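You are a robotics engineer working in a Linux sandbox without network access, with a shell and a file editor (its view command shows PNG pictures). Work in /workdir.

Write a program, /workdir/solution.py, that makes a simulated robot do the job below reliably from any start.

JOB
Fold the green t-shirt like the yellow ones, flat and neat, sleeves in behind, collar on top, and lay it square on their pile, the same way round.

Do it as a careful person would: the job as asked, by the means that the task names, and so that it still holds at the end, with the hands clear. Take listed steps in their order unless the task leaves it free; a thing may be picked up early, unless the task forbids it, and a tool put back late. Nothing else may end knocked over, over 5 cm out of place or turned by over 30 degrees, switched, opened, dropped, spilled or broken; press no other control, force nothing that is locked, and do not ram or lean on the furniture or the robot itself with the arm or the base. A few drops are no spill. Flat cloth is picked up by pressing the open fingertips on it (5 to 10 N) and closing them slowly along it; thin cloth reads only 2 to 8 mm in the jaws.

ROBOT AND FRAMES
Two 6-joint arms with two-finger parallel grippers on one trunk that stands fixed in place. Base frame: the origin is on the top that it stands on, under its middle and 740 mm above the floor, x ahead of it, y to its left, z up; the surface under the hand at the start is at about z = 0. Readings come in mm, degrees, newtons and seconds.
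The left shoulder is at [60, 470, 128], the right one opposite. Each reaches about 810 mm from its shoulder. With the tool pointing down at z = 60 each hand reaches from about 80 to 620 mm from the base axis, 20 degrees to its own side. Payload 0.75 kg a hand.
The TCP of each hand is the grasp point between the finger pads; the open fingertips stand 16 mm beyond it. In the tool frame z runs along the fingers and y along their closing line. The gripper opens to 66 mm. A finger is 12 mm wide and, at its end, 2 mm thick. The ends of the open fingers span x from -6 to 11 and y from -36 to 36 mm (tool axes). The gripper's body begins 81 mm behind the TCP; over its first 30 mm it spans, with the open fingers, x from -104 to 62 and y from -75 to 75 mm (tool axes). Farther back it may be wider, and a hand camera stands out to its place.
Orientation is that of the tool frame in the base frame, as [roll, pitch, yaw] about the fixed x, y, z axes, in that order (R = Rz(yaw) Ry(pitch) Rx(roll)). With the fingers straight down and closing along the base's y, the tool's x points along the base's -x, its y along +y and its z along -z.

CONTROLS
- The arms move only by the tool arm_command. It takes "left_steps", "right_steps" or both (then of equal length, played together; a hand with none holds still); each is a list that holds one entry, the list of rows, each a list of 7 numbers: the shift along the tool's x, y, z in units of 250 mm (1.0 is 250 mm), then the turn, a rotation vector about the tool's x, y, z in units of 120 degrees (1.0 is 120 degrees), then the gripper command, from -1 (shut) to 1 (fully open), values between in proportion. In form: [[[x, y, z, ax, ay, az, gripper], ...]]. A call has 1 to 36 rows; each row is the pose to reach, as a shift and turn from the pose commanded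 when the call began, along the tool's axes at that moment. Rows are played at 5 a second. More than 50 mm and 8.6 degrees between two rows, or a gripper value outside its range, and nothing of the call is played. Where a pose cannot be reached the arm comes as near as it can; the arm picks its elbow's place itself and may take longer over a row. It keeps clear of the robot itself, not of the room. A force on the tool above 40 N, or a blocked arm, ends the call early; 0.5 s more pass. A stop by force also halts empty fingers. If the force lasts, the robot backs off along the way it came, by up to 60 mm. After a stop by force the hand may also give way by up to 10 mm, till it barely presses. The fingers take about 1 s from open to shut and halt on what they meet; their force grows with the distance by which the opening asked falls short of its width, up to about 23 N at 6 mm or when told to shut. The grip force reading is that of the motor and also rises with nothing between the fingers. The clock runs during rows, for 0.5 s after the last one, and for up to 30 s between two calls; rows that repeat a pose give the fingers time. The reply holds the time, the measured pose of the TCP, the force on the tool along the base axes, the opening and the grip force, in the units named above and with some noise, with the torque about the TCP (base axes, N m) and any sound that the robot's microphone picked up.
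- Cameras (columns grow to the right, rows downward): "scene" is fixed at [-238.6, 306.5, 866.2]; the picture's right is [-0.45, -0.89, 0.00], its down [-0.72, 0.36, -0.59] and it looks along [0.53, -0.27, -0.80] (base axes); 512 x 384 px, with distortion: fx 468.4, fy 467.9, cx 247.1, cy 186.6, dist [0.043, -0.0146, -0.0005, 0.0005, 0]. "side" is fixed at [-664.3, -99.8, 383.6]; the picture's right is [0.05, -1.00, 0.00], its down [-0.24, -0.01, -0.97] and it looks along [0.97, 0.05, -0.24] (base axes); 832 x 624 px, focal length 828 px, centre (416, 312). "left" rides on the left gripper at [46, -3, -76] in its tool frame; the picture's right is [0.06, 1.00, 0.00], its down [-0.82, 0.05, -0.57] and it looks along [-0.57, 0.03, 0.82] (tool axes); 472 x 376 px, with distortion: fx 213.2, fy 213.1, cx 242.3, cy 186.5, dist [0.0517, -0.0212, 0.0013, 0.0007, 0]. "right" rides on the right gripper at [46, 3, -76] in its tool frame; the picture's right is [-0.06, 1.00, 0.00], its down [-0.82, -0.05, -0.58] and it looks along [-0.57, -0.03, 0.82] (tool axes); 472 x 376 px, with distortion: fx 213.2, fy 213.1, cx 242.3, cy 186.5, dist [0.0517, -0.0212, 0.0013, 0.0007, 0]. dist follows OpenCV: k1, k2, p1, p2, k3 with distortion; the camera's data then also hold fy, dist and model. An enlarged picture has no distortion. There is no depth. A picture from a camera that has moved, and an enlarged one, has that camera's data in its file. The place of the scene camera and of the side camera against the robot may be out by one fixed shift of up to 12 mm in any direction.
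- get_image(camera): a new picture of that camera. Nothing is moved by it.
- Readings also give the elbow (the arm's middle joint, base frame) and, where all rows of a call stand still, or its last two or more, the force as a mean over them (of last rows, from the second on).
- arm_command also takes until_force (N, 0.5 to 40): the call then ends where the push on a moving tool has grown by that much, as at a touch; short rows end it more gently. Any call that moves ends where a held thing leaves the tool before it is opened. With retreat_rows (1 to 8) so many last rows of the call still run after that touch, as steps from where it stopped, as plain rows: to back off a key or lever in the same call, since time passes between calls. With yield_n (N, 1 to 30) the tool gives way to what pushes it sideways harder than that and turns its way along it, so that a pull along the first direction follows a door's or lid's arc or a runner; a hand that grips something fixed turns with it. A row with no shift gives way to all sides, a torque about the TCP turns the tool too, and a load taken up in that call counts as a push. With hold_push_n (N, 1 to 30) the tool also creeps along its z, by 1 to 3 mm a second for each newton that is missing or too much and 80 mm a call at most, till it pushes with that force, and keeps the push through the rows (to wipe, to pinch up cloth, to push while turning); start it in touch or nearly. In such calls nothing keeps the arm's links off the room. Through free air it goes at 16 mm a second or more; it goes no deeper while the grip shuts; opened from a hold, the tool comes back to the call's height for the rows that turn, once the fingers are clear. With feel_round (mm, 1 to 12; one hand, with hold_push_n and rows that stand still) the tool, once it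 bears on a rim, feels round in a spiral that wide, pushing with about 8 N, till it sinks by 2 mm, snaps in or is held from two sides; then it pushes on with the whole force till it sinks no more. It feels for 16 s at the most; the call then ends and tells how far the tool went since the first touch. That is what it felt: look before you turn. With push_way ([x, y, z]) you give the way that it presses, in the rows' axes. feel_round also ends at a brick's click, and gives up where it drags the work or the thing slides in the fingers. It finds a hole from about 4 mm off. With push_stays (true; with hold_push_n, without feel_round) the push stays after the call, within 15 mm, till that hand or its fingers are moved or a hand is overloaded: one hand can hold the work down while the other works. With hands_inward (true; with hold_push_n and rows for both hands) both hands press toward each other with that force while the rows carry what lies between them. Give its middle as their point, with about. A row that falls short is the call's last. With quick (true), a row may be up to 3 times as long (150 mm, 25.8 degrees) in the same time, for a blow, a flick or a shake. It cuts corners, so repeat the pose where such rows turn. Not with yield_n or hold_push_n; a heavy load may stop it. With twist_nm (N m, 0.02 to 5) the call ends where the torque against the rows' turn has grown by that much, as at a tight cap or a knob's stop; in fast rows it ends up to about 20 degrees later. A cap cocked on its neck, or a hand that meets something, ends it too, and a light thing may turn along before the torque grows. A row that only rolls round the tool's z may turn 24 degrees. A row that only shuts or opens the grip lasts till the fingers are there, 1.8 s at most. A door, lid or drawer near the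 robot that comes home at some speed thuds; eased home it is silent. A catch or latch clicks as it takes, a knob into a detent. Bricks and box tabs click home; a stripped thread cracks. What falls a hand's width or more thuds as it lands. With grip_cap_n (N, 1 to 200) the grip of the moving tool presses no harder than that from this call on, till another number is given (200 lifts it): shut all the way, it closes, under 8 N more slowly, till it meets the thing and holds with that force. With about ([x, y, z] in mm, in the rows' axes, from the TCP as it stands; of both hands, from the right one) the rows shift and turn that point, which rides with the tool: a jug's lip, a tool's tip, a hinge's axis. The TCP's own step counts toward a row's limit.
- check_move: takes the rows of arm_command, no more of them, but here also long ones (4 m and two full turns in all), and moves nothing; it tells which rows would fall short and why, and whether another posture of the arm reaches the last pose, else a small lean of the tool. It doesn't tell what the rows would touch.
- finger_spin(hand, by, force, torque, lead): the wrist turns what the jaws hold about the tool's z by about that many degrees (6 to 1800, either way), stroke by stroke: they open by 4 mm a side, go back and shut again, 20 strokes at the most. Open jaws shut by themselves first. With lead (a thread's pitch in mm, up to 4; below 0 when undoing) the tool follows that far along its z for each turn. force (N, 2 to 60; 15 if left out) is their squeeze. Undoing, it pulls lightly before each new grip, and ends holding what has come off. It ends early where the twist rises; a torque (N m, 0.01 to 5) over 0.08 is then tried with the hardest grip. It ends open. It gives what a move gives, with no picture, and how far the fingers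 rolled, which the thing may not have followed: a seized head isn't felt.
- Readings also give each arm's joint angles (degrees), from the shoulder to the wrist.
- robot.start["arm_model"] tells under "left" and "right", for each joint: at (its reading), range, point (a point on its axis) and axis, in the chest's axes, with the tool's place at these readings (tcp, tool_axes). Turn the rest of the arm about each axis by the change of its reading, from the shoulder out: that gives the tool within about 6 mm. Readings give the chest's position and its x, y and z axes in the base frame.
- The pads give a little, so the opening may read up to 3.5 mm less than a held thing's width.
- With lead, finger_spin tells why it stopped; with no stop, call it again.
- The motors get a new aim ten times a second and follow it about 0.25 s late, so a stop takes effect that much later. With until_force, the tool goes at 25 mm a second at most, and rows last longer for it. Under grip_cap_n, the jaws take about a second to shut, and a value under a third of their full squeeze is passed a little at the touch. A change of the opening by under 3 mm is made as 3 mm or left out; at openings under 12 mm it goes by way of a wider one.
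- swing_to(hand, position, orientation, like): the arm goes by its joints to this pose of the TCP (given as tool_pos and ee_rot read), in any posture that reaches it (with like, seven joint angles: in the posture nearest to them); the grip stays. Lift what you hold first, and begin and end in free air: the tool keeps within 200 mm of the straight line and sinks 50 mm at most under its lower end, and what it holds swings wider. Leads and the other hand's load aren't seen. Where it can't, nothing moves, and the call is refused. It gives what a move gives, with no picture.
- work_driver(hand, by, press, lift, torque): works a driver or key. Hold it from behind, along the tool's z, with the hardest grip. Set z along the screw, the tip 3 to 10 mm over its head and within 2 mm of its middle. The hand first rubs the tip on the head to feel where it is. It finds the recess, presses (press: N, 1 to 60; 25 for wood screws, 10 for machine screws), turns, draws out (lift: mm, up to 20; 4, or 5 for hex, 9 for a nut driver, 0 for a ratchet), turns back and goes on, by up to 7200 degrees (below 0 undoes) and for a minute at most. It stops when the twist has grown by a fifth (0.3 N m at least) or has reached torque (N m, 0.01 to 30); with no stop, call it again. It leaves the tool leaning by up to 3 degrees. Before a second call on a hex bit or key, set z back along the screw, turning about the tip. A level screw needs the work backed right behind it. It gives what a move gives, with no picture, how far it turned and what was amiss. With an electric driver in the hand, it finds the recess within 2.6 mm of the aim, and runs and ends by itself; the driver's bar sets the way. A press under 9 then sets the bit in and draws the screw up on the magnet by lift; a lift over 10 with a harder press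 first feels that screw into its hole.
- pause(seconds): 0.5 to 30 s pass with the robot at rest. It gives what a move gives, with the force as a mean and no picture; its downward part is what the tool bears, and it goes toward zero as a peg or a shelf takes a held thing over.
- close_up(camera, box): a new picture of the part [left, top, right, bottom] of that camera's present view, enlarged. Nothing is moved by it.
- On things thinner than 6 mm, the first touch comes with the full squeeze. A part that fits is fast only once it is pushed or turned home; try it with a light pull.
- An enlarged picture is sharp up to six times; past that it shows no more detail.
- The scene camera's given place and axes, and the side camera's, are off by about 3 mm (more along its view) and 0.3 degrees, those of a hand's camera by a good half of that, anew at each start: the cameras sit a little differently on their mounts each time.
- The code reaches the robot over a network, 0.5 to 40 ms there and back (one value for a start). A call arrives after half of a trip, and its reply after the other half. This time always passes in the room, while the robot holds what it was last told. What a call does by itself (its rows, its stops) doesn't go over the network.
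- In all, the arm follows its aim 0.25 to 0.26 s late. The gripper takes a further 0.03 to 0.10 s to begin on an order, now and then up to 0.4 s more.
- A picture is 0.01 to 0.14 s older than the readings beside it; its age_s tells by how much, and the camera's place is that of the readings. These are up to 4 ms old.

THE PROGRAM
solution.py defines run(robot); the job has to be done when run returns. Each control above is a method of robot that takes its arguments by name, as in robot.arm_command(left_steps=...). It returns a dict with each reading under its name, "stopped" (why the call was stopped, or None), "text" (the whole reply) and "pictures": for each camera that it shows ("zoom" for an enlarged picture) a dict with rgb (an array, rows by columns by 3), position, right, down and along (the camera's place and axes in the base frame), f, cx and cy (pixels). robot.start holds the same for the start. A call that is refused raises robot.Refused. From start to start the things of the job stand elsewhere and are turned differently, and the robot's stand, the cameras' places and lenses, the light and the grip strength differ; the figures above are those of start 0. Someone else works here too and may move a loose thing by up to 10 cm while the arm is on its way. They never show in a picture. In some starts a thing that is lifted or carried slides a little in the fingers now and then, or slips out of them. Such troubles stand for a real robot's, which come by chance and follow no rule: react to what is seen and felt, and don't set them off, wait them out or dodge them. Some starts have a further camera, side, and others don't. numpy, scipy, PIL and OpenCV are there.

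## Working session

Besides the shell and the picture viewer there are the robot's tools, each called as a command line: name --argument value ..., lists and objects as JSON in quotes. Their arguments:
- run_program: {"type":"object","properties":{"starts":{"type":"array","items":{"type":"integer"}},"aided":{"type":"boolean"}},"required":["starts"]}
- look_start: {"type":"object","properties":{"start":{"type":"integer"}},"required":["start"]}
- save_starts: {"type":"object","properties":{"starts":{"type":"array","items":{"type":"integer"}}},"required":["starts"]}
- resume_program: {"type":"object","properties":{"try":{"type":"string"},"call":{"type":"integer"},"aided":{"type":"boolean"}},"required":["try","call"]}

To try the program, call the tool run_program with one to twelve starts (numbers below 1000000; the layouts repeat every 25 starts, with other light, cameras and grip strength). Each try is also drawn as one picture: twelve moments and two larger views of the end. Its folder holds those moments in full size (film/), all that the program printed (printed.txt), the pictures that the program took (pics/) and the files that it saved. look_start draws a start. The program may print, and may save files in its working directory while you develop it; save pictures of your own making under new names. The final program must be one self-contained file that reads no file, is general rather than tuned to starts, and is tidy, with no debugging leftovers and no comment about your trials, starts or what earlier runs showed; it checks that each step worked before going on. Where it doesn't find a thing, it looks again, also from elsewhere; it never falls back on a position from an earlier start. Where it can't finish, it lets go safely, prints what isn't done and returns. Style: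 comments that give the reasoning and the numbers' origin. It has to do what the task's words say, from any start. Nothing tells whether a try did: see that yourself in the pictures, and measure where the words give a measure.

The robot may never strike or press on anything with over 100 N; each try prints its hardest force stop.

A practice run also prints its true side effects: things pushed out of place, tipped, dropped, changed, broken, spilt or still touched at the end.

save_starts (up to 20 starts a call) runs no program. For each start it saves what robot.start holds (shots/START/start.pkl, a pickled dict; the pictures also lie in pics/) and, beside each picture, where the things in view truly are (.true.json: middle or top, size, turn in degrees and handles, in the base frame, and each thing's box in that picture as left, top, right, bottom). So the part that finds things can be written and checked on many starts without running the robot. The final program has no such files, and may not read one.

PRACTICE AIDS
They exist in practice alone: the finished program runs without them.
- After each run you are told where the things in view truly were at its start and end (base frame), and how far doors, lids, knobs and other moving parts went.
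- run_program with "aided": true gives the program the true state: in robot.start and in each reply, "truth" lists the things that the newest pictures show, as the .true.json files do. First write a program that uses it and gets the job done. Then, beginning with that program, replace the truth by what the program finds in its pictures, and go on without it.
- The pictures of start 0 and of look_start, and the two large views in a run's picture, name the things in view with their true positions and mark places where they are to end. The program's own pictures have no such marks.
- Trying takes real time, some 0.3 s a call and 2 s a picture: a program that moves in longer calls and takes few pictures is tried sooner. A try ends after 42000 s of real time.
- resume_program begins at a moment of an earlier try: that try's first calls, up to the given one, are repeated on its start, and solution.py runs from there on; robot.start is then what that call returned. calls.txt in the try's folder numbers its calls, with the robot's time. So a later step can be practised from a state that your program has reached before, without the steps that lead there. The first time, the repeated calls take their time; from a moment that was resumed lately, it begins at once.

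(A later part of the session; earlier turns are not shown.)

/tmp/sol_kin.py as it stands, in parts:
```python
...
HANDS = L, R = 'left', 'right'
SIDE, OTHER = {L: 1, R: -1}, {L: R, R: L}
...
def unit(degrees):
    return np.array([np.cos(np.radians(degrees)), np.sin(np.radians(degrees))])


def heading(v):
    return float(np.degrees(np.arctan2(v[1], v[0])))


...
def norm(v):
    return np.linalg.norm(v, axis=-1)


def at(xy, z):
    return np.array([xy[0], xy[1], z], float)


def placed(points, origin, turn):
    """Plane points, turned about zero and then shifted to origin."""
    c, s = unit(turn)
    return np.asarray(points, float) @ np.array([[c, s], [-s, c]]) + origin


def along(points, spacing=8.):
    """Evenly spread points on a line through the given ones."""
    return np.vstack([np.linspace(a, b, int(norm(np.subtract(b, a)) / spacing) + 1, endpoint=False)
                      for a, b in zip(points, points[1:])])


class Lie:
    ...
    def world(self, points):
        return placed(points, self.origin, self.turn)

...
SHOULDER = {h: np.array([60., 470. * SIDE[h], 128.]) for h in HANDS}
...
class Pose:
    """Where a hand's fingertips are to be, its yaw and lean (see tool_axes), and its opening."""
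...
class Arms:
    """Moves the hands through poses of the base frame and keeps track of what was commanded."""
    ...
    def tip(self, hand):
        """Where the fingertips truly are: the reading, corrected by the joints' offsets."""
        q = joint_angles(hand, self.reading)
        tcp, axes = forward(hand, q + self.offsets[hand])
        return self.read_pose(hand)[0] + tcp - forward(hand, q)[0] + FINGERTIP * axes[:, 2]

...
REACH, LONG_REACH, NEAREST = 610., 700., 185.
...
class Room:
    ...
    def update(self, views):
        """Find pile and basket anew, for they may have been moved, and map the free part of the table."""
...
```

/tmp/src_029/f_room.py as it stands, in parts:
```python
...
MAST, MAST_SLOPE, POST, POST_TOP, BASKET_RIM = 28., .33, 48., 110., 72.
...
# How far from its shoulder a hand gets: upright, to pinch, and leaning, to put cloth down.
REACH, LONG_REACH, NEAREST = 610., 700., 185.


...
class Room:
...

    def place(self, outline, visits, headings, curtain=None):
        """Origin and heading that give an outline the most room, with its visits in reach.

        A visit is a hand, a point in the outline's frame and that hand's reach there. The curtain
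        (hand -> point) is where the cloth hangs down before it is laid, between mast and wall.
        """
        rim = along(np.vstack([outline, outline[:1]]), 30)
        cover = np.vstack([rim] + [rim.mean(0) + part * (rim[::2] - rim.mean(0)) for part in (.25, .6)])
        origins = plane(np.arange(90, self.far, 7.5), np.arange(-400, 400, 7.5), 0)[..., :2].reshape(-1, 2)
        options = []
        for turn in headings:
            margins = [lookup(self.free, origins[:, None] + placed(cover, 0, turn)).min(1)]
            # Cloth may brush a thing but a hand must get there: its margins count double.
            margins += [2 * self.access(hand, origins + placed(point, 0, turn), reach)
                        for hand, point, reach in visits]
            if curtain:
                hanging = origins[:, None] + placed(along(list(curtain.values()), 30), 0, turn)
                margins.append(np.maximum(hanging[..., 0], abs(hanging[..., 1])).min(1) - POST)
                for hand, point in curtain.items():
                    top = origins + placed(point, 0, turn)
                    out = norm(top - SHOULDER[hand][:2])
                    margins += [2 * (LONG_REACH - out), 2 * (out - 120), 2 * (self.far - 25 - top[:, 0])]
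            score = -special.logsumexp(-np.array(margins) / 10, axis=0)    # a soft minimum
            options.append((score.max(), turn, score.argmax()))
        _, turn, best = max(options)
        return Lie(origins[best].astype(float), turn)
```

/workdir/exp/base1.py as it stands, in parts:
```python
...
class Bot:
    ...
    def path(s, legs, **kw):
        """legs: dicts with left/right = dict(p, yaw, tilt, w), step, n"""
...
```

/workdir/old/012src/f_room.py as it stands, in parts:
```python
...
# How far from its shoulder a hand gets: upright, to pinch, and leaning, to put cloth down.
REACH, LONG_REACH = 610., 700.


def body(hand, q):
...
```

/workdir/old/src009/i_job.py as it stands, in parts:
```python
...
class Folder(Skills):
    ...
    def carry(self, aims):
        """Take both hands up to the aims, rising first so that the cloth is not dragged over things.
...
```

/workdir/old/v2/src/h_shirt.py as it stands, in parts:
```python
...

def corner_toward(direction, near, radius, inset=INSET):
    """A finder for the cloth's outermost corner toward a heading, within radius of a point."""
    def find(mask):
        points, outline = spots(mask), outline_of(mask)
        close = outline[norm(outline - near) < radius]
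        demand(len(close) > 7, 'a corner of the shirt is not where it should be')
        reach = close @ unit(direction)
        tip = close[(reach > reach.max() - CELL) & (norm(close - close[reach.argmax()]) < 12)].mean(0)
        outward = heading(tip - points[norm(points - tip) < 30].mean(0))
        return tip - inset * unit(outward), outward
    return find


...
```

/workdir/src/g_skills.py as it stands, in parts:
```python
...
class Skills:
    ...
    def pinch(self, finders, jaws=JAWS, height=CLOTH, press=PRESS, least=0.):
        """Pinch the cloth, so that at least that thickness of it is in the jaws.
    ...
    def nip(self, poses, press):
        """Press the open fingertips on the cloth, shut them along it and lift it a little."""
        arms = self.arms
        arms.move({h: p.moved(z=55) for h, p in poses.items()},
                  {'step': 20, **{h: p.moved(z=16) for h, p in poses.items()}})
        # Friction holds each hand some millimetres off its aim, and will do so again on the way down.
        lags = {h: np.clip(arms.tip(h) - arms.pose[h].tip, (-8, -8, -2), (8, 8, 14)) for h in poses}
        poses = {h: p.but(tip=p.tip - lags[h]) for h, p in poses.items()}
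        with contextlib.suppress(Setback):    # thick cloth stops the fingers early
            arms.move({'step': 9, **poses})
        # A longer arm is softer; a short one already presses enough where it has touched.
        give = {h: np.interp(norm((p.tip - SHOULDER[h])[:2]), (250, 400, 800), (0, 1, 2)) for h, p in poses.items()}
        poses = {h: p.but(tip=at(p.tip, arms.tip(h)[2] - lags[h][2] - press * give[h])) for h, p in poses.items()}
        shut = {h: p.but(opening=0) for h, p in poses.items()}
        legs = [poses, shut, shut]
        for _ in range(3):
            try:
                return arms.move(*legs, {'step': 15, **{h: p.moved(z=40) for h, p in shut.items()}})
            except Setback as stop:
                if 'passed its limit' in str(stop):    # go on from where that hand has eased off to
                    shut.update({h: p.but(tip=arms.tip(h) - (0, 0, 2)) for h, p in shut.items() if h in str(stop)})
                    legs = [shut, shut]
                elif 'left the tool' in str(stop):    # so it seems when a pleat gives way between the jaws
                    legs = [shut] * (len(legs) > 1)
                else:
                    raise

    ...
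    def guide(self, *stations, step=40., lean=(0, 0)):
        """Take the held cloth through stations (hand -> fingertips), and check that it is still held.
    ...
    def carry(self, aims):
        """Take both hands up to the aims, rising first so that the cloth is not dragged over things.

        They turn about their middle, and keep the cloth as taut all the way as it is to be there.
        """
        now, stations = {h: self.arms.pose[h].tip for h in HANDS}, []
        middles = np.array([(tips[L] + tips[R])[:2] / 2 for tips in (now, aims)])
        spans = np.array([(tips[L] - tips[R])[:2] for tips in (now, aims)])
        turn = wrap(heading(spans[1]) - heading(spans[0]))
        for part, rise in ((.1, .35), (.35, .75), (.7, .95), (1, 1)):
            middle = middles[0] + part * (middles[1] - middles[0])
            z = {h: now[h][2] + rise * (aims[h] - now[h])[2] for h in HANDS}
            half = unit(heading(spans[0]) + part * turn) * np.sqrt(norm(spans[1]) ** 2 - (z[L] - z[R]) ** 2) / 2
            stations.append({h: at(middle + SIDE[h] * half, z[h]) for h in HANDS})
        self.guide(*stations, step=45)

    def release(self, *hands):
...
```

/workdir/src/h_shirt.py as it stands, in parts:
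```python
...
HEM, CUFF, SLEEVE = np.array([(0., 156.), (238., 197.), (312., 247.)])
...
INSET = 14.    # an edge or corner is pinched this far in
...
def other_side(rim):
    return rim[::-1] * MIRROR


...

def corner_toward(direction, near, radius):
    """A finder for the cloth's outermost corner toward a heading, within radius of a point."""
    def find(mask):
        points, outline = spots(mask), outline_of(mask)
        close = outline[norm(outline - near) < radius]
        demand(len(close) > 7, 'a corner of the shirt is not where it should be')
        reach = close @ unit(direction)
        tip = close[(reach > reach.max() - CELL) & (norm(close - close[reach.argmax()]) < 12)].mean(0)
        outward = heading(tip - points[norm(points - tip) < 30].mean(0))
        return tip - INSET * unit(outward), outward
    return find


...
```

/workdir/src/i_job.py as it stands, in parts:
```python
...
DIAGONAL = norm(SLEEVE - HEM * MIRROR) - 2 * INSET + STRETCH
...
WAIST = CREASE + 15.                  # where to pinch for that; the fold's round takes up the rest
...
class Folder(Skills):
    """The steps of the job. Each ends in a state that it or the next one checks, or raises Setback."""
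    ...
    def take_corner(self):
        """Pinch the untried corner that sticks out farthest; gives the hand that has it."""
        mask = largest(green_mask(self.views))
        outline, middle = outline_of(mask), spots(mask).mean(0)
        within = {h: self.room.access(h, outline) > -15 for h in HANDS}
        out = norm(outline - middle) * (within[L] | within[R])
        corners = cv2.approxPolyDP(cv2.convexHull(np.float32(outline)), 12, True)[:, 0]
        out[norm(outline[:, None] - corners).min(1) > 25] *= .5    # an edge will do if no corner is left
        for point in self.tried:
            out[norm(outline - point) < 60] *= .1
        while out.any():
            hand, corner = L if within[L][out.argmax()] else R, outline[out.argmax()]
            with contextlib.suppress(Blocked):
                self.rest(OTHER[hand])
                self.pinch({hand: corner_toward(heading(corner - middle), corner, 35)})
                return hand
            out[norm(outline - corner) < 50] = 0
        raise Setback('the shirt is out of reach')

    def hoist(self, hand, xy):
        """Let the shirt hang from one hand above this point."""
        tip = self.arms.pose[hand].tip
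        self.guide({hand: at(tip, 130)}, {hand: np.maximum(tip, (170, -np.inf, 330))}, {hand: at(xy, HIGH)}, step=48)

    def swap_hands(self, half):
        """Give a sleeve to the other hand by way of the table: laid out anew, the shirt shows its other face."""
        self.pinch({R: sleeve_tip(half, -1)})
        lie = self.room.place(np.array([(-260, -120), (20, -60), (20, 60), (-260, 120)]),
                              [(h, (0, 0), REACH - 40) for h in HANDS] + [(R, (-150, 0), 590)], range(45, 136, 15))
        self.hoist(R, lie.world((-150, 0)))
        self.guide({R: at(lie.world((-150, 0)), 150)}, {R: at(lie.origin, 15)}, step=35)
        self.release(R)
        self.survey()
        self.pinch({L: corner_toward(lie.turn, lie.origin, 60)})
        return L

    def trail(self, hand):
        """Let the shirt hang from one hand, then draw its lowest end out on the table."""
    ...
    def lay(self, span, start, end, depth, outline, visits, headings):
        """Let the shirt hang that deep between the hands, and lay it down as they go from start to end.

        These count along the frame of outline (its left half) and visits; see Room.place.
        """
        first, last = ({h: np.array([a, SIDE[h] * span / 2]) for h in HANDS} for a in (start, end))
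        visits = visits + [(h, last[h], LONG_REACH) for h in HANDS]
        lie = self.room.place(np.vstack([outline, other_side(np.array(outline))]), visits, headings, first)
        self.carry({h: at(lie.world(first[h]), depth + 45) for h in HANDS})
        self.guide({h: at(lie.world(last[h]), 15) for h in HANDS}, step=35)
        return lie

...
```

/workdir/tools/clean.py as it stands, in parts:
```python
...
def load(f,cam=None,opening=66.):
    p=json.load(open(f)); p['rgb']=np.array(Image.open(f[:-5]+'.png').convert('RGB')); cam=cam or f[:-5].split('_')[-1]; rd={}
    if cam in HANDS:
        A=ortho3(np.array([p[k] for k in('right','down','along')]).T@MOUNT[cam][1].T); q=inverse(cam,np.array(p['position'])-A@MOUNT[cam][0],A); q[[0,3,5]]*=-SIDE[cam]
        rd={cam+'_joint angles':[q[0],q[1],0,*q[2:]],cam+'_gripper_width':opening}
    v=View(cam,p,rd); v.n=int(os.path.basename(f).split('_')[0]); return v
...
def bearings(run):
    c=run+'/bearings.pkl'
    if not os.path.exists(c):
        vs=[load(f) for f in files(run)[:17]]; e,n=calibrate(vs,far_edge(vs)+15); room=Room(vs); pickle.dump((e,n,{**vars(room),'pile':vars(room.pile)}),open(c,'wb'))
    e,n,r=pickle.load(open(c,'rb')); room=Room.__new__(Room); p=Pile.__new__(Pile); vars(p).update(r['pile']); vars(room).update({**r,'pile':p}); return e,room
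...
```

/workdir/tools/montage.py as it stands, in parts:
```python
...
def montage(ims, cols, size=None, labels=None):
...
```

View /workdir/view/sheet.jpg

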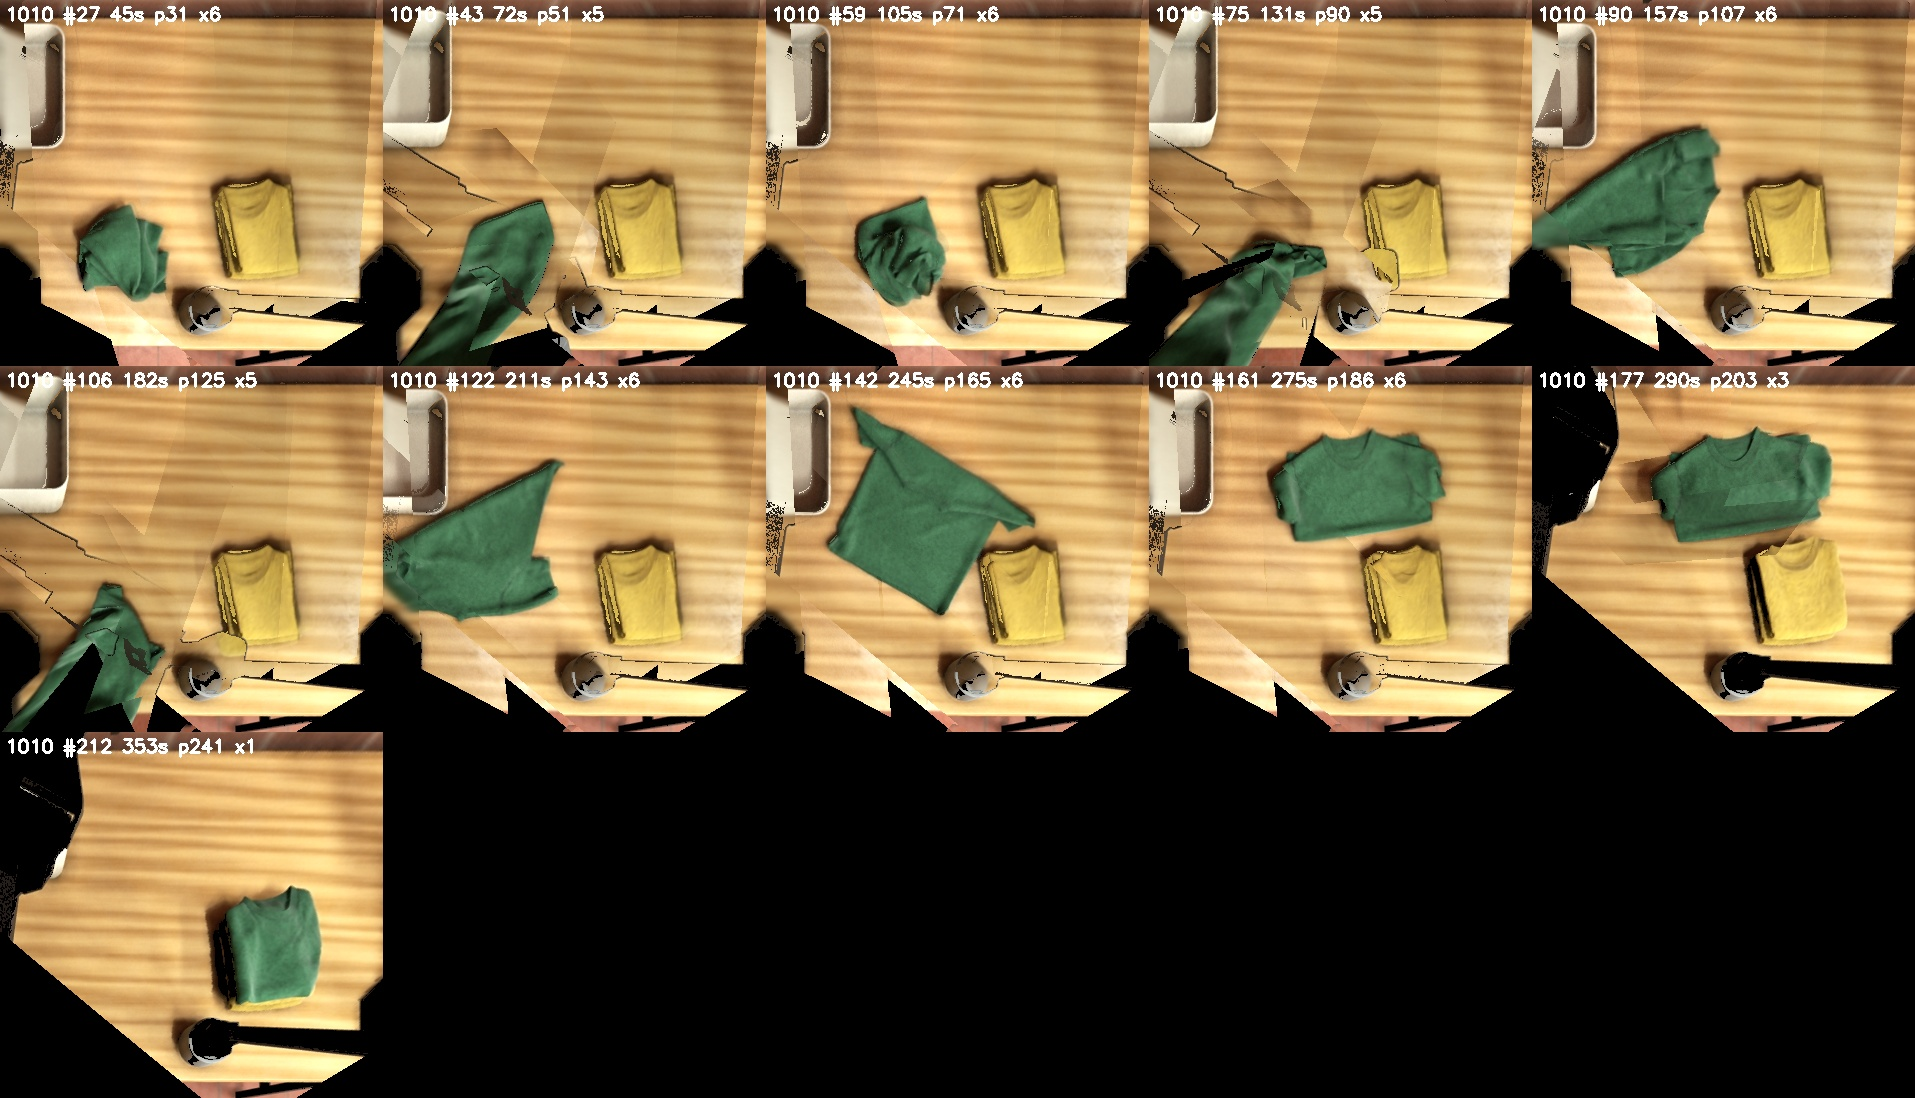

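```bash
cd /workdir; cat > tools/lays.py <<'E'
"""planned diagonal lay for recorded rooms: nearness to the shoulders"""
import sys; sys.path.insert(0,'/workdir/tools')
from clean import *
def rooms():
    for run in sorted(glob.glob('/workdir/runs/029_start*')): yield (run[-4:],*bearings(run))
    for run in sorted(glob.glob('/workdir/runs/028_start*')):
        s=pickle.load(open(sorted(glob.glob(run+'/state*'))[0],'rb')); make=lambda cls,d:(lambda o:(vars(o).update(d),o)[1])(cls.__new__(cls))
        yield run[-3:],s['errors'],make(Room,{**s['room'],'pile':make(Pile,s['room']['pile'])})
if __name__=='__main__':
  for name,e,room in rooms():
    f=Folder.__new__(Folder); f.room=room; A=f.arms=Arms.__new__(Arms); A.offsets={h:e[h][6:] for h in HANDS}; A.room=room
    got=[]; f.hoist=lambda *a:0; f.guide=lambda *s,**k:got.append(s); lie=f.trail(L); end=got[0][0][L]; out=[]
    for args in (([(10,250),(-230,170),(-335,130)],[(h,(-300,100*SIDE[h]),REACH) for h in HANDS]),([(10,250),(-70,200),(-80,165),(-315,165)],[(h,(WAIST-SLEEVE[0],SIDE[h]*(HEM[1]-INSET)),REACH) for h in HANDS])):
        A.pose={L:Pose(end,0),R:Pose(at(lie.world((0,0)),40),0)}; got.clear()
        l=f.lay(DIAGONAL,-405,0,340,*args,range(-30,31,5)); line=np.linspace(got[0][-1][L],got[1][0][L],6)
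        out.append(f"{l.origin} {l.turn:3d} carry {np.array([norm(s[L][:2]-SHOULDER[L][:2]) for s in got[0]])} line {norm(line[:,:2]-SHOULDER[L][:2])}")
    print(name,round(room.far),' | '.join(out))
E
python3 tools/lays.py; sed -n 84,92p runs/029_start1010/calls.txt
```

```text
1000 578 [495.  58.]  -5 carry [242. 186. 138. 142.] line [142. 192. 259. 332. 408. 486.] | [495.  58.]  -5 carry [242. 186. 138. 142.] line [142. 192. 259. 332. 408. 486.]
1004 632 [555. -62.]   0 carry [195. 204. 244. 300.] line [300. 333. 381. 439. 503. 572.] | [555. -62.]   0 carry [195. 204. 244. 300.] line [300. 333. 381. 439. 503. 572.]
1009 628 [532.  42.]  -5 carry [173. 162. 162. 172.] line [172. 230. 299. 372. 449. 526.] | [532.  42.]  -5 carry [173. 162. 162. 172.] line [172. 230. 299. 372. 449. 526.]
1010 678 [375. 260.]  30 carry [168.  95. 141. 255.] line [255. 182. 119.  93. 127. 192.] | [488.  50.] -30 carry [202. 203. 203. 200.] line [200. 274. 351. 429. 509. 588.]
1011 678 [615. -48.]   0 carry [181. 196. 247. 309.] line [309. 356. 413. 477. 546. 617.] | [615. -48.]   0 carry [181. 196. 247. 309.] line [309. 356. 413. 477. 546. 617.]
1013 675 [525. -48.] -25 carry [214. 130. 130. 237.] line [237. 317. 398. 479. 560. 641.] | [488. -55.] -30 carry [211. 119. 119. 228.] line [228. 309. 390. 471. 552. 633.]
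1014 675 [555.  28.] -15 carry [200. 195. 193. 195.] line [195. 274. 354. 434. 514. 595.] | [525.  20.] -20 carry [199. 193. 189. 187.] line [187. 267. 348. 429. 510. 591.]
1015 688 [608. -18.]   0 carry [183. 186. 225. 280.] line [280. 328. 388. 454. 525. 598.] | [600. -25.]   0 carry [183. 188. 228. 283.] line [283. 329. 387. 452. 522. 594.]
1017 628 [555.  42.]   0 carry [181. 174. 183. 202.] line [202. 249. 310. 379. 452. 527.] | [555.  35.]   0 carry [182. 176. 187. 209.] line [209. 254. 315. 382. 455. 530.]
1018 678 [548.  12.] -15 carry [208. 201. 197. 197.] line [197. 274. 353. 433. 513. 593.] | [540.   5.] -15 carry [208. 200. 196. 195.] line [195. 271. 350. 429. 509. 589.]
1020 632 [495. -18.] -20 carry [158. 123. 136. 182.] line [182. 259. 338. 418. 498. 579.] | [488. -18.] -20 carry [158. 123. 133. 176.] line [176. 253. 332. 412. 492. 572.]
1021 628 [525.  20.] -10 carry [163. 137. 142. 175.] line [175. 242. 315. 392. 470. 548.] | [562.   5.]   0 carry [174. 173. 198. 239.] line [239. 282. 339. 404. 475. 548.]
801 678 [600. -10.]   0 carry [182. 182. 217. 269.] line [269. 318. 378. 444. 515. 588.] | [600. -10.]   0 carry [182. 182. 217. 269.] line [269. 318. 378. 444. 515. 588.]
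802 682 [548. -62.] -20 carry [236. 174. 174. 251.] line [251. 328. 407. 486. 566. 646.] | [518. -62.] -25 carry [232. 158. 158. 238.] line [238. 319. 399. 480. 560. 641.]
803 588 [510.  42.]   0 carry [185. 167. 167. 186.] line [186. 220. 275. 340. 411. 485.] | [510.  50.]   0 carry [184. 165. 162. 179.] line [179. 214. 270. 336. 408. 482.]
805 628 [555. -55.]   0 carry [194. 201. 239. 292.] line [292. 327. 375. 434. 499. 568.] | [555. -55.]   0 carry [194. 201. 239. 292.] line [292. 327. 375. 434. 499. 568.]
806 682 [600. -10.]   0 carry [182. 183. 218. 269.] line [269. 318. 378. 444. 515. 588.] | [600. -10.]   0 carry [182. 183. 218. 269.] line [269. 318. 378. 444. 515. 588.]
807 628 [540.  28.]   0 carry [186. 172. 180. 210.] line [210. 250. 307. 373. 444. 518.] | [525.  35.]  -5 carry [180. 154. 149. 175.] line [175. 230. 297. 369. 445. 522.]
808 678 [532.  28.] -20 carry [203. 197. 193. 190.] line [190. 271. 352. 433. 514. 595.] | [532.  28.] -20 carry [203. 197. 193. 190.] line [190. 271. 352. 433. 514. 595.]
812 675 [548.  12.] -15 carry [225. 155. 132. 197.] line [197. 274. 353. 433. 513. 593.] | [540.   5.] -15 carry [226. 158. 134. 195.] line [195. 271. 350. 429. 509. 589.]
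816 678 [518. -62.] -25 carry [163. 131. 168. 238.] line [238. 319. 399. 480. 560. 641.] | [510. -70.] -25 carry [164. 133. 168. 237.] line [237. 316. 397. 477. 558. 638.]
819 675 [555.  50.] -10 carry [194. 185. 178. 175.] line [175. 250. 328. 407. 486. 566.] | [548.  42.] -10 carry [194. 184. 177. 174.] line [174. 247. 324. 402. 482. 562.]
823 580 [488. -18.] -10 carry [182. 157. 157. 188.] line [188. 241. 307. 379. 453. 530.] | [488. -18.] -10 carry [182. 157. 157. 188.] line [188. 241. 307. 379. 453. 530.]
824 682 [390. 238.]  30 carry [258. 260. 260. 264.] line [264. 195. 140. 120. 149. 207.] | [502.  50.] -30 carry [211.  90.  84. 215.] line [215. 289. 365. 444. 523. 602.]
84 141.4 s arm_command
85 144.1 s arm_command
86 149.2 s arm_command
87 152.6 s arm_command
88 154.2 s arm_command
89 157.0 s arm_command
90 157.0 s get_image
91 157.1 s get_image
92 157.1 s get_image
```

```bash
cd /workdir; cp -r src /tmp/src_029b; python3 - <<'E'
import re
def sub(f,a,b):
    s=open(f).read(); assert s.count(a)==1,(f,a,s.count(a)); open(f,'w').write(s.replace(a,b))
sub('src/g_skills.py','''        for part, rise in ((.1, .35), (.35, .75), (.7, .95), (1, 1)):
''','''        for part, rise in ((.1, .35), (.35, .75), (.7, .95)):
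''')
sub('src/g_skills.py','''            stations.append({h: at(middle + SIDE[h] * half, z[h]) for h in HANDS})
        self.guide(*stations, step=45)
''','''            for hand in HANDS:    # a hand cannot pass over its own shoulder, so both give way inward
                ahead, aside = middle + SIDE[hand] * half - SHOULDER[hand][:2]
                if abs(ahead) < OVERHEAD:
                    middle[1] -= SIDE[hand] * max(np.sqrt(OVERHEAD ** 2 - ahead ** 2) + SIDE[hand] * aside, 0)
            stations.append({h: at(middle + SIDE[h] * half, z[h]) for h in HANDS})
        self.guide(*stations, aims, step=45)
''')
sub('src/f_room.py','''REACH, LONG_REACH, NEAREST = 610., 700., 185.
''','''REACH, LONG_REACH = 610., 700.
NEAREST, OVERHEAD = 185., 130.    # how near to its shoulder it gets: on the table, and high above its turret
''')
sub('src/f_room.py','2 * (out - 120)','2 * (out - OVERHEAD)')
sub('src/i_job.py','''        visits = visits + [(h, last[h], LONG_REACH) for h in HANDS]
''','''        visits = visits + [(h, point, LONG_REACH) for h in HANDS for point in (last[h], (first[h] + last[h]) / 2)]
''')
sub('src/h_shirt.py','def corner_toward(direction, near, radius):','def corner_toward(direction, near, radius, inset=INSET):')
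sub('src/h_shirt.py','return tip - INSET * unit(outward), outward','return tip - inset * unit(outward), outward')
sub('src/i_job.py','''                self.pinch({hand: corner_toward(heading(corner - middle), corner, 35)})
''','''                # Little of a corner shows in a heap, so the 12 mm wide fingers keep close to its tip.
                self.pinch({hand: corner_toward(heading(corner - middle), corner, 35, inset=9.5)})
''')
sub('src/i_job.py','''        lie = self.room.place(np.array([(-260, -120), (20, -60), (20, 60), (-260, 120)]),
                              [(h, (0, 0), REACH - 40) for h in HANDS] + [(R, (-150, 0), 590)], range(45, 136, 15))
        self.hoist(R, lie.world((-150, 0)))
        self.guide({R: at(lie.world((-150, 0)), 150)}, {R: at(lie.origin, 15)}, step=35)
''','''        lie = self.room.place(np.array([(-350, -100), (20, -60), (20, 60), (-350, 100)]),
                              [(h, (0, 0), REACH - 40) for h in HANDS] + [(R, (-260, 0), 590)], range(45, 136, 15))
        # Half of the shirt is heaped up; the rest is drawn out, so that the sleeve lies on the bare table.
        self.hoist(R, lie.world((-260, 0)))
        self.guide({R: at(lie.world((-260, 0)), 260)}, {R: at(lie.origin, 15)}, step=35)
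''')
sub('src/i_job.py','''        for _ in range(3):
            lie = self.trail(hand)''','''        for _ in range(5):
            lie = self.trail(hand)''')
E
python3 tools/build.py; python3 tools/lays.py; python3 - <<'E'
import sys,glob,cv2; sys.path.insert(0,'/workdir/tools')
from montage import montage
ims=[]
for r in (801,802,805,806,808,816,819,823,824):
    f=sorted(glob.glob(f'/workdir/runs/028_start{r}/s*_fold_onto_pile.jpg'))[3]; im=cv2.imread(f); cv2.putText(im,str(r),(5,30),0,1,(255,255,255),2); ims.append(im)
cv2.imwrite('/workdir/view/sheet.jpg',montage(ims,2,(960,360)))
E
```

```text
1000 578 [518.  42.]   0 carry [248. 207. 177. 188.] line [188. 225. 280. 346. 418. 492.] | [495.  35.]  -5 carry [244. 194. 153. 163.] line [163. 209. 272. 343. 418. 494.]
1004 632 [555. -62.]   0 carry [195. 204. 244. 300.] line [300. 333. 381. 439. 503. 572.] | [555. -85.]   0 carry [197. 212. 260. 321.] line [321. 352. 398. 454. 516. 583.]
1009 628 [548.  35.]   0 carry [175. 170. 183. 205.] line [205. 249. 309. 376. 448. 523.] | [502.  28.]  -5 carry [171. 157. 158. 172.] line [172. 220. 283. 353. 428. 504.]
1010 678 [630.   5.]   0 carry [200. 203. 232. 274.] line [274. 329. 393. 463. 535. 610.] | [622.   5.]   0 carry [200. 201. 228. 269.] line [269. 323. 387. 456. 529. 603.]
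1011 678 [615. -55.]   0 carry [182. 198. 252. 316.] line [316. 362. 418. 481. 550. 621.] | [615. -55.]   0 carry [182. 198. 252. 316.] line [316. 362. 418. 481. 550. 621.]
1013 675 [420. 148.]  30 carry [256. 274. 302. 332.] line [332. 274. 232. 213. 224. 260.] | [608. -85.]   5 carry [245. 243. 285. 366.] line [366. 394. 436. 487. 546. 610.]
1014 675 [420. 185.]  30 carry [178. 143. 198. 297.] line [297. 237. 195. 180. 200. 247.] | [622. -25.]   0 carry [204. 214. 251. 294.] line [294. 344. 405. 471. 542. 615.]
1015 688 [608. -70.]   0 carry [188. 204. 259. 326.] line [326. 369. 423. 484. 551. 621.] | [600. -32.]   0 carry [184. 191. 232. 289.] line [289. 335. 392. 456. 525. 597.]
1017 628 [555.  28.]   0 carry [182. 177. 191. 215.] line [215. 260. 319. 386. 458. 532.] | [555.  28.]   0 carry [182. 177. 191. 215.] line [215. 260. 319. 386. 458. 532.]
1018 678 [608.  -2.]   0 carry [212. 216. 239. 267.] line [267. 318. 379. 447. 518. 592.] | [502.   5.]  -5 carry [203. 184. 180. 194.] line [194. 237. 297. 366. 438. 513.]
1020 632 [585. -40.]   0 carry [179. 190. 233. 289.] line [289. 331. 386. 448. 516. 587.] | [585. -92.]   0 carry [184. 208. 268. 338.] line [338. 374. 423. 481. 545. 613.]
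1021 628 [570. -32.]   0 carry [178. 186. 225. 276.] line [276. 316. 370. 432. 499. 570.] | [570. -32.]   0 carry [178. 186. 225. 276.] line [276. 316. 370. 432. 499. 570.]
801 678 [600. -10.]   0 carry [182. 182. 217. 269.] line [269. 318. 378. 444. 515. 588.] | [600. -10.]   0 carry [182. 182. 217. 269.] line [269. 318. 378. 444. 515. 588.]
802 682 [420. 148.]  30 carry [270. 283. 307. 332.] line [332. 274. 232. 213. 224. 260.] | [615. -85.]   5 carry [264. 265. 302. 368.] line [368. 398. 440. 493. 552. 617.]
803 588 [502.  35.]   0 carry [186. 170. 172. 192.] line [192. 222. 274. 338. 408. 481.] | [510.  42.]   0 carry [185. 167. 167. 186.] line [186. 220. 275. 340. 411. 485.]
805 628 [555. -55.]   0 carry [194. 201. 239. 292.] line [292. 327. 375. 434. 499. 568.] | [555. -55.]   0 carry [194. 201. 239. 292.] line [292. 327. 375. 434. 499. 568.]
806 682 [600. -10.]   0 carry [182. 183. 218. 269.] line [269. 318. 378. 444. 515. 588.] | [600. -10.]   0 carry [182. 183. 218. 269.] line [269. 318. 378. 444. 515. 588.]
807 628 [540.  28.]   0 carry [186. 172. 180. 210.] line [210. 250. 307. 373. 444. 518.] | [518.  20.]  -5 carry [182. 159. 158. 185.] line [185. 235. 299. 370. 444. 521.]
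808 678 [615. -78.]   0 carry [207. 221. 273. 336.] line [336. 379. 433. 495. 561. 631.] | [608. -32.]   0 carry [205. 210. 246. 293.] line [293. 340. 398. 463. 532. 604.]
812 675 [615.  12.]   0 carry [239. 204. 205. 259.] line [259. 313. 376. 446. 519. 594.] | [532. -40.] -20 carry [225. 157. 149. 225.] line [225. 303. 382. 462. 542. 622.]
816 678 [ 615. -152.]   0 carry [196. 233. 314. 405.] line [405. 441. 488. 544. 605. 670.] | [592. -92.]   5 carry [195. 226. 294. 368.] line [368. 393. 432. 481. 538. 601.]
819 675 [600.  42.]   0 carry [197. 197. 209. 226.] line [226. 282. 348. 419. 493. 569.] | [518.  42.]  -5 carry [190. 173. 163. 165.] line [165. 219. 286. 359. 435. 512.]
823 580 [525. -32.]   0 carry [193. 194. 220. 263.] line [263. 292. 339. 396. 461. 531.] | [532. -62.]   0 carry [196. 204. 241. 294.] line [294. 322. 366. 422. 485. 552.]
824 682 [638.  28.]   0 carry [233. 178. 173. 261.] line [261. 320. 388. 459. 534. 610.] | [638.  20.]   0 carry [234. 180. 178. 267.] line [267. 325. 391. 463. 536. 612.]
```

View /workdir/view/sheet.jpg

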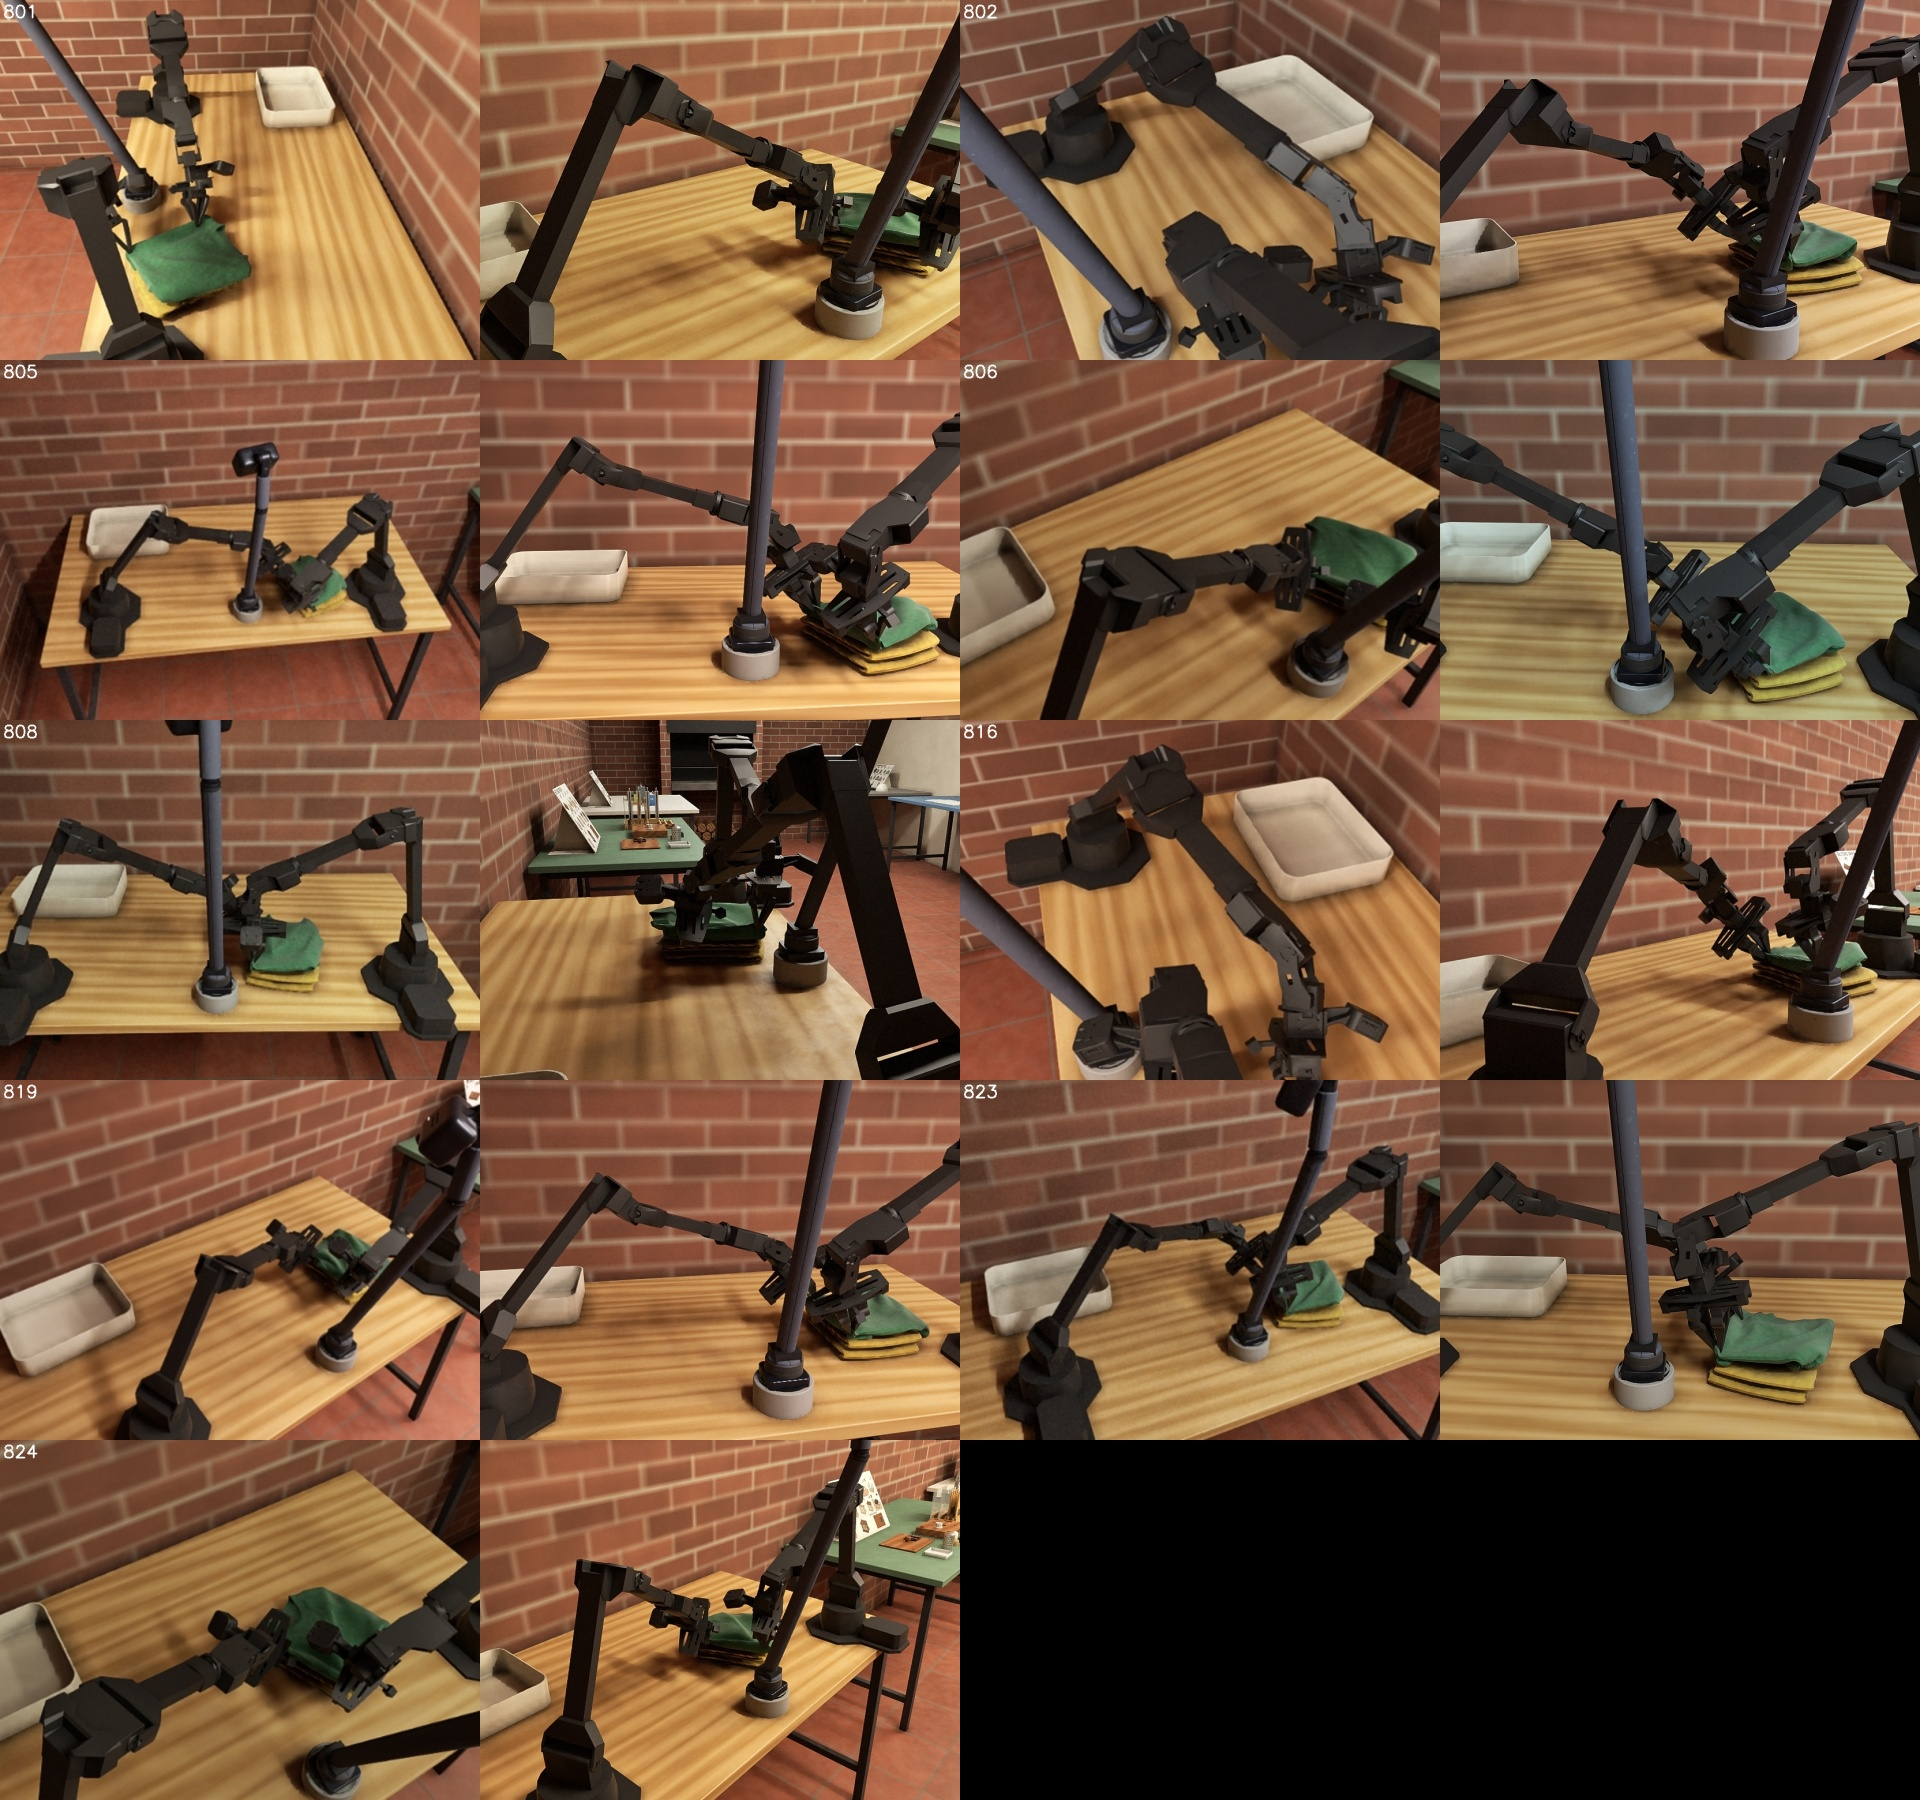

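```bash
cd /workdir; python3 - <<'E'
def sub(f,a,b):
    s=open(f).read(); assert s.count(a)==1,(f,a,s.count(a)); open(f,'w').write(s.replace(a,b))
sub('src/f_room.py','''    def place(self, outline, visits, headings, curtain=None):
        """Origin and heading that give an outline the most room, with its visits in reach.

        A visit is a hand, a point in the outline's frame and that hand's reach there. The curtain
        (hand -> point) is where the cloth hangs down before it is laid, between mast and wall.
        """''','''    def place(self, outline, visits, headings, ways=None):
        """Origin and heading that give an outline the most room, with its visits in reach.

        A visit is a hand, a point in the outline's frame and that hand's reach there. The ways (hand ->
        points) lead down to the table; where they begin, the cloth must hang free between mast and wall.
        """''')
sub('src/f_room.py','''            if curtain:
                hanging = origins[:, None] + placed(along(list(curtain.values()), 30), 0, turn)
                margins.append(np.maximum(hanging[..., 0], abs(hanging[..., 1])).min(1) - POST)
                for hand, point in curtain.items():
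                    top = origins + placed(point, 0, turn)
                    out = norm(top - SHOULDER[hand][:2])
                    margins += [2 * (LONG_REACH - out), 2 * (out - OVERHEAD), 2 * (self.far - 25 - top[:, 0])]
''','''            if ways:
                hanging = origins[:, None] + placed(along([way[0] for way in ways.values()], 30), 0, turn)
                margins.append(np.maximum(hanging[..., 0], abs(hanging[..., 1])).min(1) - POST)
                for hand, way in ways.items():
                    passed = origins[:, None] + placed(way, 0, turn)
                    out = norm(passed - SHOULDER[hand][:2])
                    margins += [2 * (LONG_REACH - out[:, 0]), 2 * (self.far - 25 - passed[:, 0, 0]),
                                2 * (out - np.linspace(OVERHEAD, NEAREST, len(way))).min(1)]
''')
sub('src/f_room.py','NEAREST, OVERHEAD = 185., 130.','NEAREST, OVERHEAD = 185., 125.')
sub('src/i_job.py','''        first, last = ({h: np.array([a, SIDE[h] * span / 2]) for h in HANDS} for a in (start, end))
        visits = visits + [(h, point, LONG_REACH) for h in HANDS for point in (last[h], (first[h] + last[h]) / 2)]
        lie = self.room.place(np.vstack([outline, other_side(np.array(outline))]), visits, headings, first)
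        self.carry({h: at(lie.world(first[h]), depth + 45) for h in HANDS})
        self.guide({h: at(lie.world(last[h]), 15) for h in HANDS}, step=35)
''','''        ways = {h: np.array([(a, SIDE[h] * span / 2) for a in np.linspace(start, end, 6)]) for h in HANDS}
        visits = visits + [(h, ways[h][-1], LONG_REACH) for h in HANDS]
        lie = self.room.place(np.vstack([outline, other_side(np.array(outline))]), visits, headings, ways)
        self.carry({h: at(lie.world(ways[h][0]), depth + 45) for h in HANDS})
        self.guide({h: at(lie.world(ways[h][-1]), 15) for h in HANDS}, step=35)
''')
E
python3 tools/build.py; python3 tools/lays.py
```

```text
1000 578 [495.  58.]  -5 carry [242. 186. 138. 142.] line [142. 192. 259. 332. 408. 486.] | [495.  58.]  -5 carry [242. 186. 138. 142.] line [142. 192. 259. 332. 408. 486.]
1004 632 [555. -62.]   0 carry [195. 204. 244. 300.] line [300. 333. 381. 439. 503. 572.] | [555. -62.]   0 carry [195. 204. 244. 300.] line [300. 333. 381. 439. 503. 572.]
1009 628 [532.  42.]  -5 carry [173. 162. 162. 172.] line [172. 230. 299. 372. 449. 526.] | [532.  42.]  -5 carry [173. 162. 162. 172.] line [172. 230. 299. 372. 449. 526.]
1010 678 [525.  50.] -25 carry [202. 203. 204. 204.] line [204. 282. 361. 441. 522. 602.] | [488.  50.] -30 carry [202. 203. 203. 200.] line [200. 274. 351. 429. 509. 588.]
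1011 678 [615. -48.]   0 carry [181. 196. 247. 309.] line [309. 356. 413. 477. 546. 617.] | [615. -48.]   0 carry [181. 196. 247. 309.] line [309. 356. 413. 477. 546. 617.]
1013 675 [525. -48.] -25 carry [214. 130. 130. 237.] line [237. 317. 398. 479. 560. 641.] | [488. -55.] -30 carry [211. 125. 125. 228.] line [228. 309. 390. 471. 552. 633.]
1014 675 [555.  28.] -15 carry [200. 195. 193. 195.] line [195. 274. 354. 434. 514. 595.] | [525.  20.] -20 carry [199. 193. 189. 187.] line [187. 267. 348. 429. 510. 591.]
1015 688 [608. -18.]   0 carry [183. 186. 225. 280.] line [280. 328. 388. 454. 525. 598.] | [600. -25.]   0 carry [183. 188. 228. 283.] line [283. 329. 387. 452. 522. 594.]
1017 628 [555.  42.]   0 carry [181. 174. 183. 202.] line [202. 249. 310. 379. 452. 527.] | [555.  35.]   0 carry [182. 176. 187. 209.] line [209. 254. 315. 382. 455. 530.]
1018 678 [548.  12.] -15 carry [208. 201. 197. 197.] line [197. 274. 353. 433. 513. 593.] | [540.   5.] -15 carry [208. 200. 196. 195.] line [195. 271. 350. 429. 509. 589.]
1020 632 [495. -18.] -20 carry [158. 125. 136. 182.] line [182. 259. 338. 418. 498. 579.] | [488. -18.] -20 carry [158. 125. 133. 176.] line [176. 253. 332. 412. 492. 572.]
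1021 628 [525.  20.] -10 carry [163. 137. 142. 175.] line [175. 242. 315. 392. 470. 548.] | [562.   5.]   0 carry [174. 173. 198. 239.] line [239. 282. 339. 404. 475. 548.]
801 678 [600. -10.]   0 carry [182. 182. 217. 269.] line [269. 318. 378. 444. 515. 588.] | [600. -10.]   0 carry [182. 182. 217. 269.] line [269. 318. 378. 444. 515. 588.]
802 682 [548. -62.] -20 carry [236. 174. 174. 251.] line [251. 328. 407. 486. 566. 646.] | [518. -62.] -25 carry [232. 158. 158. 238.] line [238. 319. 399. 480. 560. 641.]
803 588 [510.  42.]   0 carry [185. 167. 167. 186.] line [186. 220. 275. 340. 411. 485.] | [510.  50.]   0 carry [184. 165. 162. 179.] line [179. 214. 270. 336. 408. 482.]
805 628 [555. -55.]   0 carry [194. 201. 239. 292.] line [292. 327. 375. 434. 499. 568.] | [555. -55.]   0 carry [194. 201. 239. 292.] line [292. 327. 375. 434. 499. 568.]
806 682 [600. -10.]   0 carry [182. 183. 218. 269.] line [269. 318. 378. 444. 515. 588.] | [600. -10.]   0 carry [182. 183. 218. 269.] line [269. 318. 378. 444. 515. 588.]
807 628 [540.  28.]   0 carry [186. 172. 180. 210.] line [210. 250. 307. 373. 444. 518.] | [525.  35.]  -5 carry [180. 154. 149. 175.] line [175. 230. 297. 369. 445. 522.]
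808 678 [532.  28.] -20 carry [203. 197. 193. 190.] line [190. 271. 352. 433. 514. 595.] | [532.  28.] -20 carry [203. 197. 193. 190.] line [190. 271. 352. 433. 514. 595.]
812 675 [548.  12.] -15 carry [225. 155. 132. 197.] line [197. 274. 353. 433. 513. 593.] | [540.   5.] -15 carry [226. 158. 134. 195.] line [195. 271. 350. 429. 509. 589.]
816 678 [518. -62.] -25 carry [163. 131. 168. 238.] line [238. 319. 399. 480. 560. 641.] | [510. -70.] -25 carry [164. 133. 168. 237.] line [237. 316. 397. 477. 558. 638.]
819 675 [555.  50.] -10 carry [194. 185. 178. 175.] line [175. 250. 328. 407. 486. 566.] | [548.  42.] -10 carry [194. 184. 177. 174.] line [174. 247. 324. 402. 482. 562.]
823 580 [488. -18.] -10 carry [182. 157. 157. 188.] line [188. 241. 307. 379. 453. 530.] | [488. -18.] -10 carry [182. 157. 157. 188.] line [188. 241. 307. 379. 453. 530.]
824 682 [510.  58.] -30 carry [210. 125. 125. 223.] line [223. 295. 371. 449. 528. 607.] | [502.  50.] -30 carry [211. 125. 125. 215.] line [215. 289. 365. 444. 523. 602.]
```

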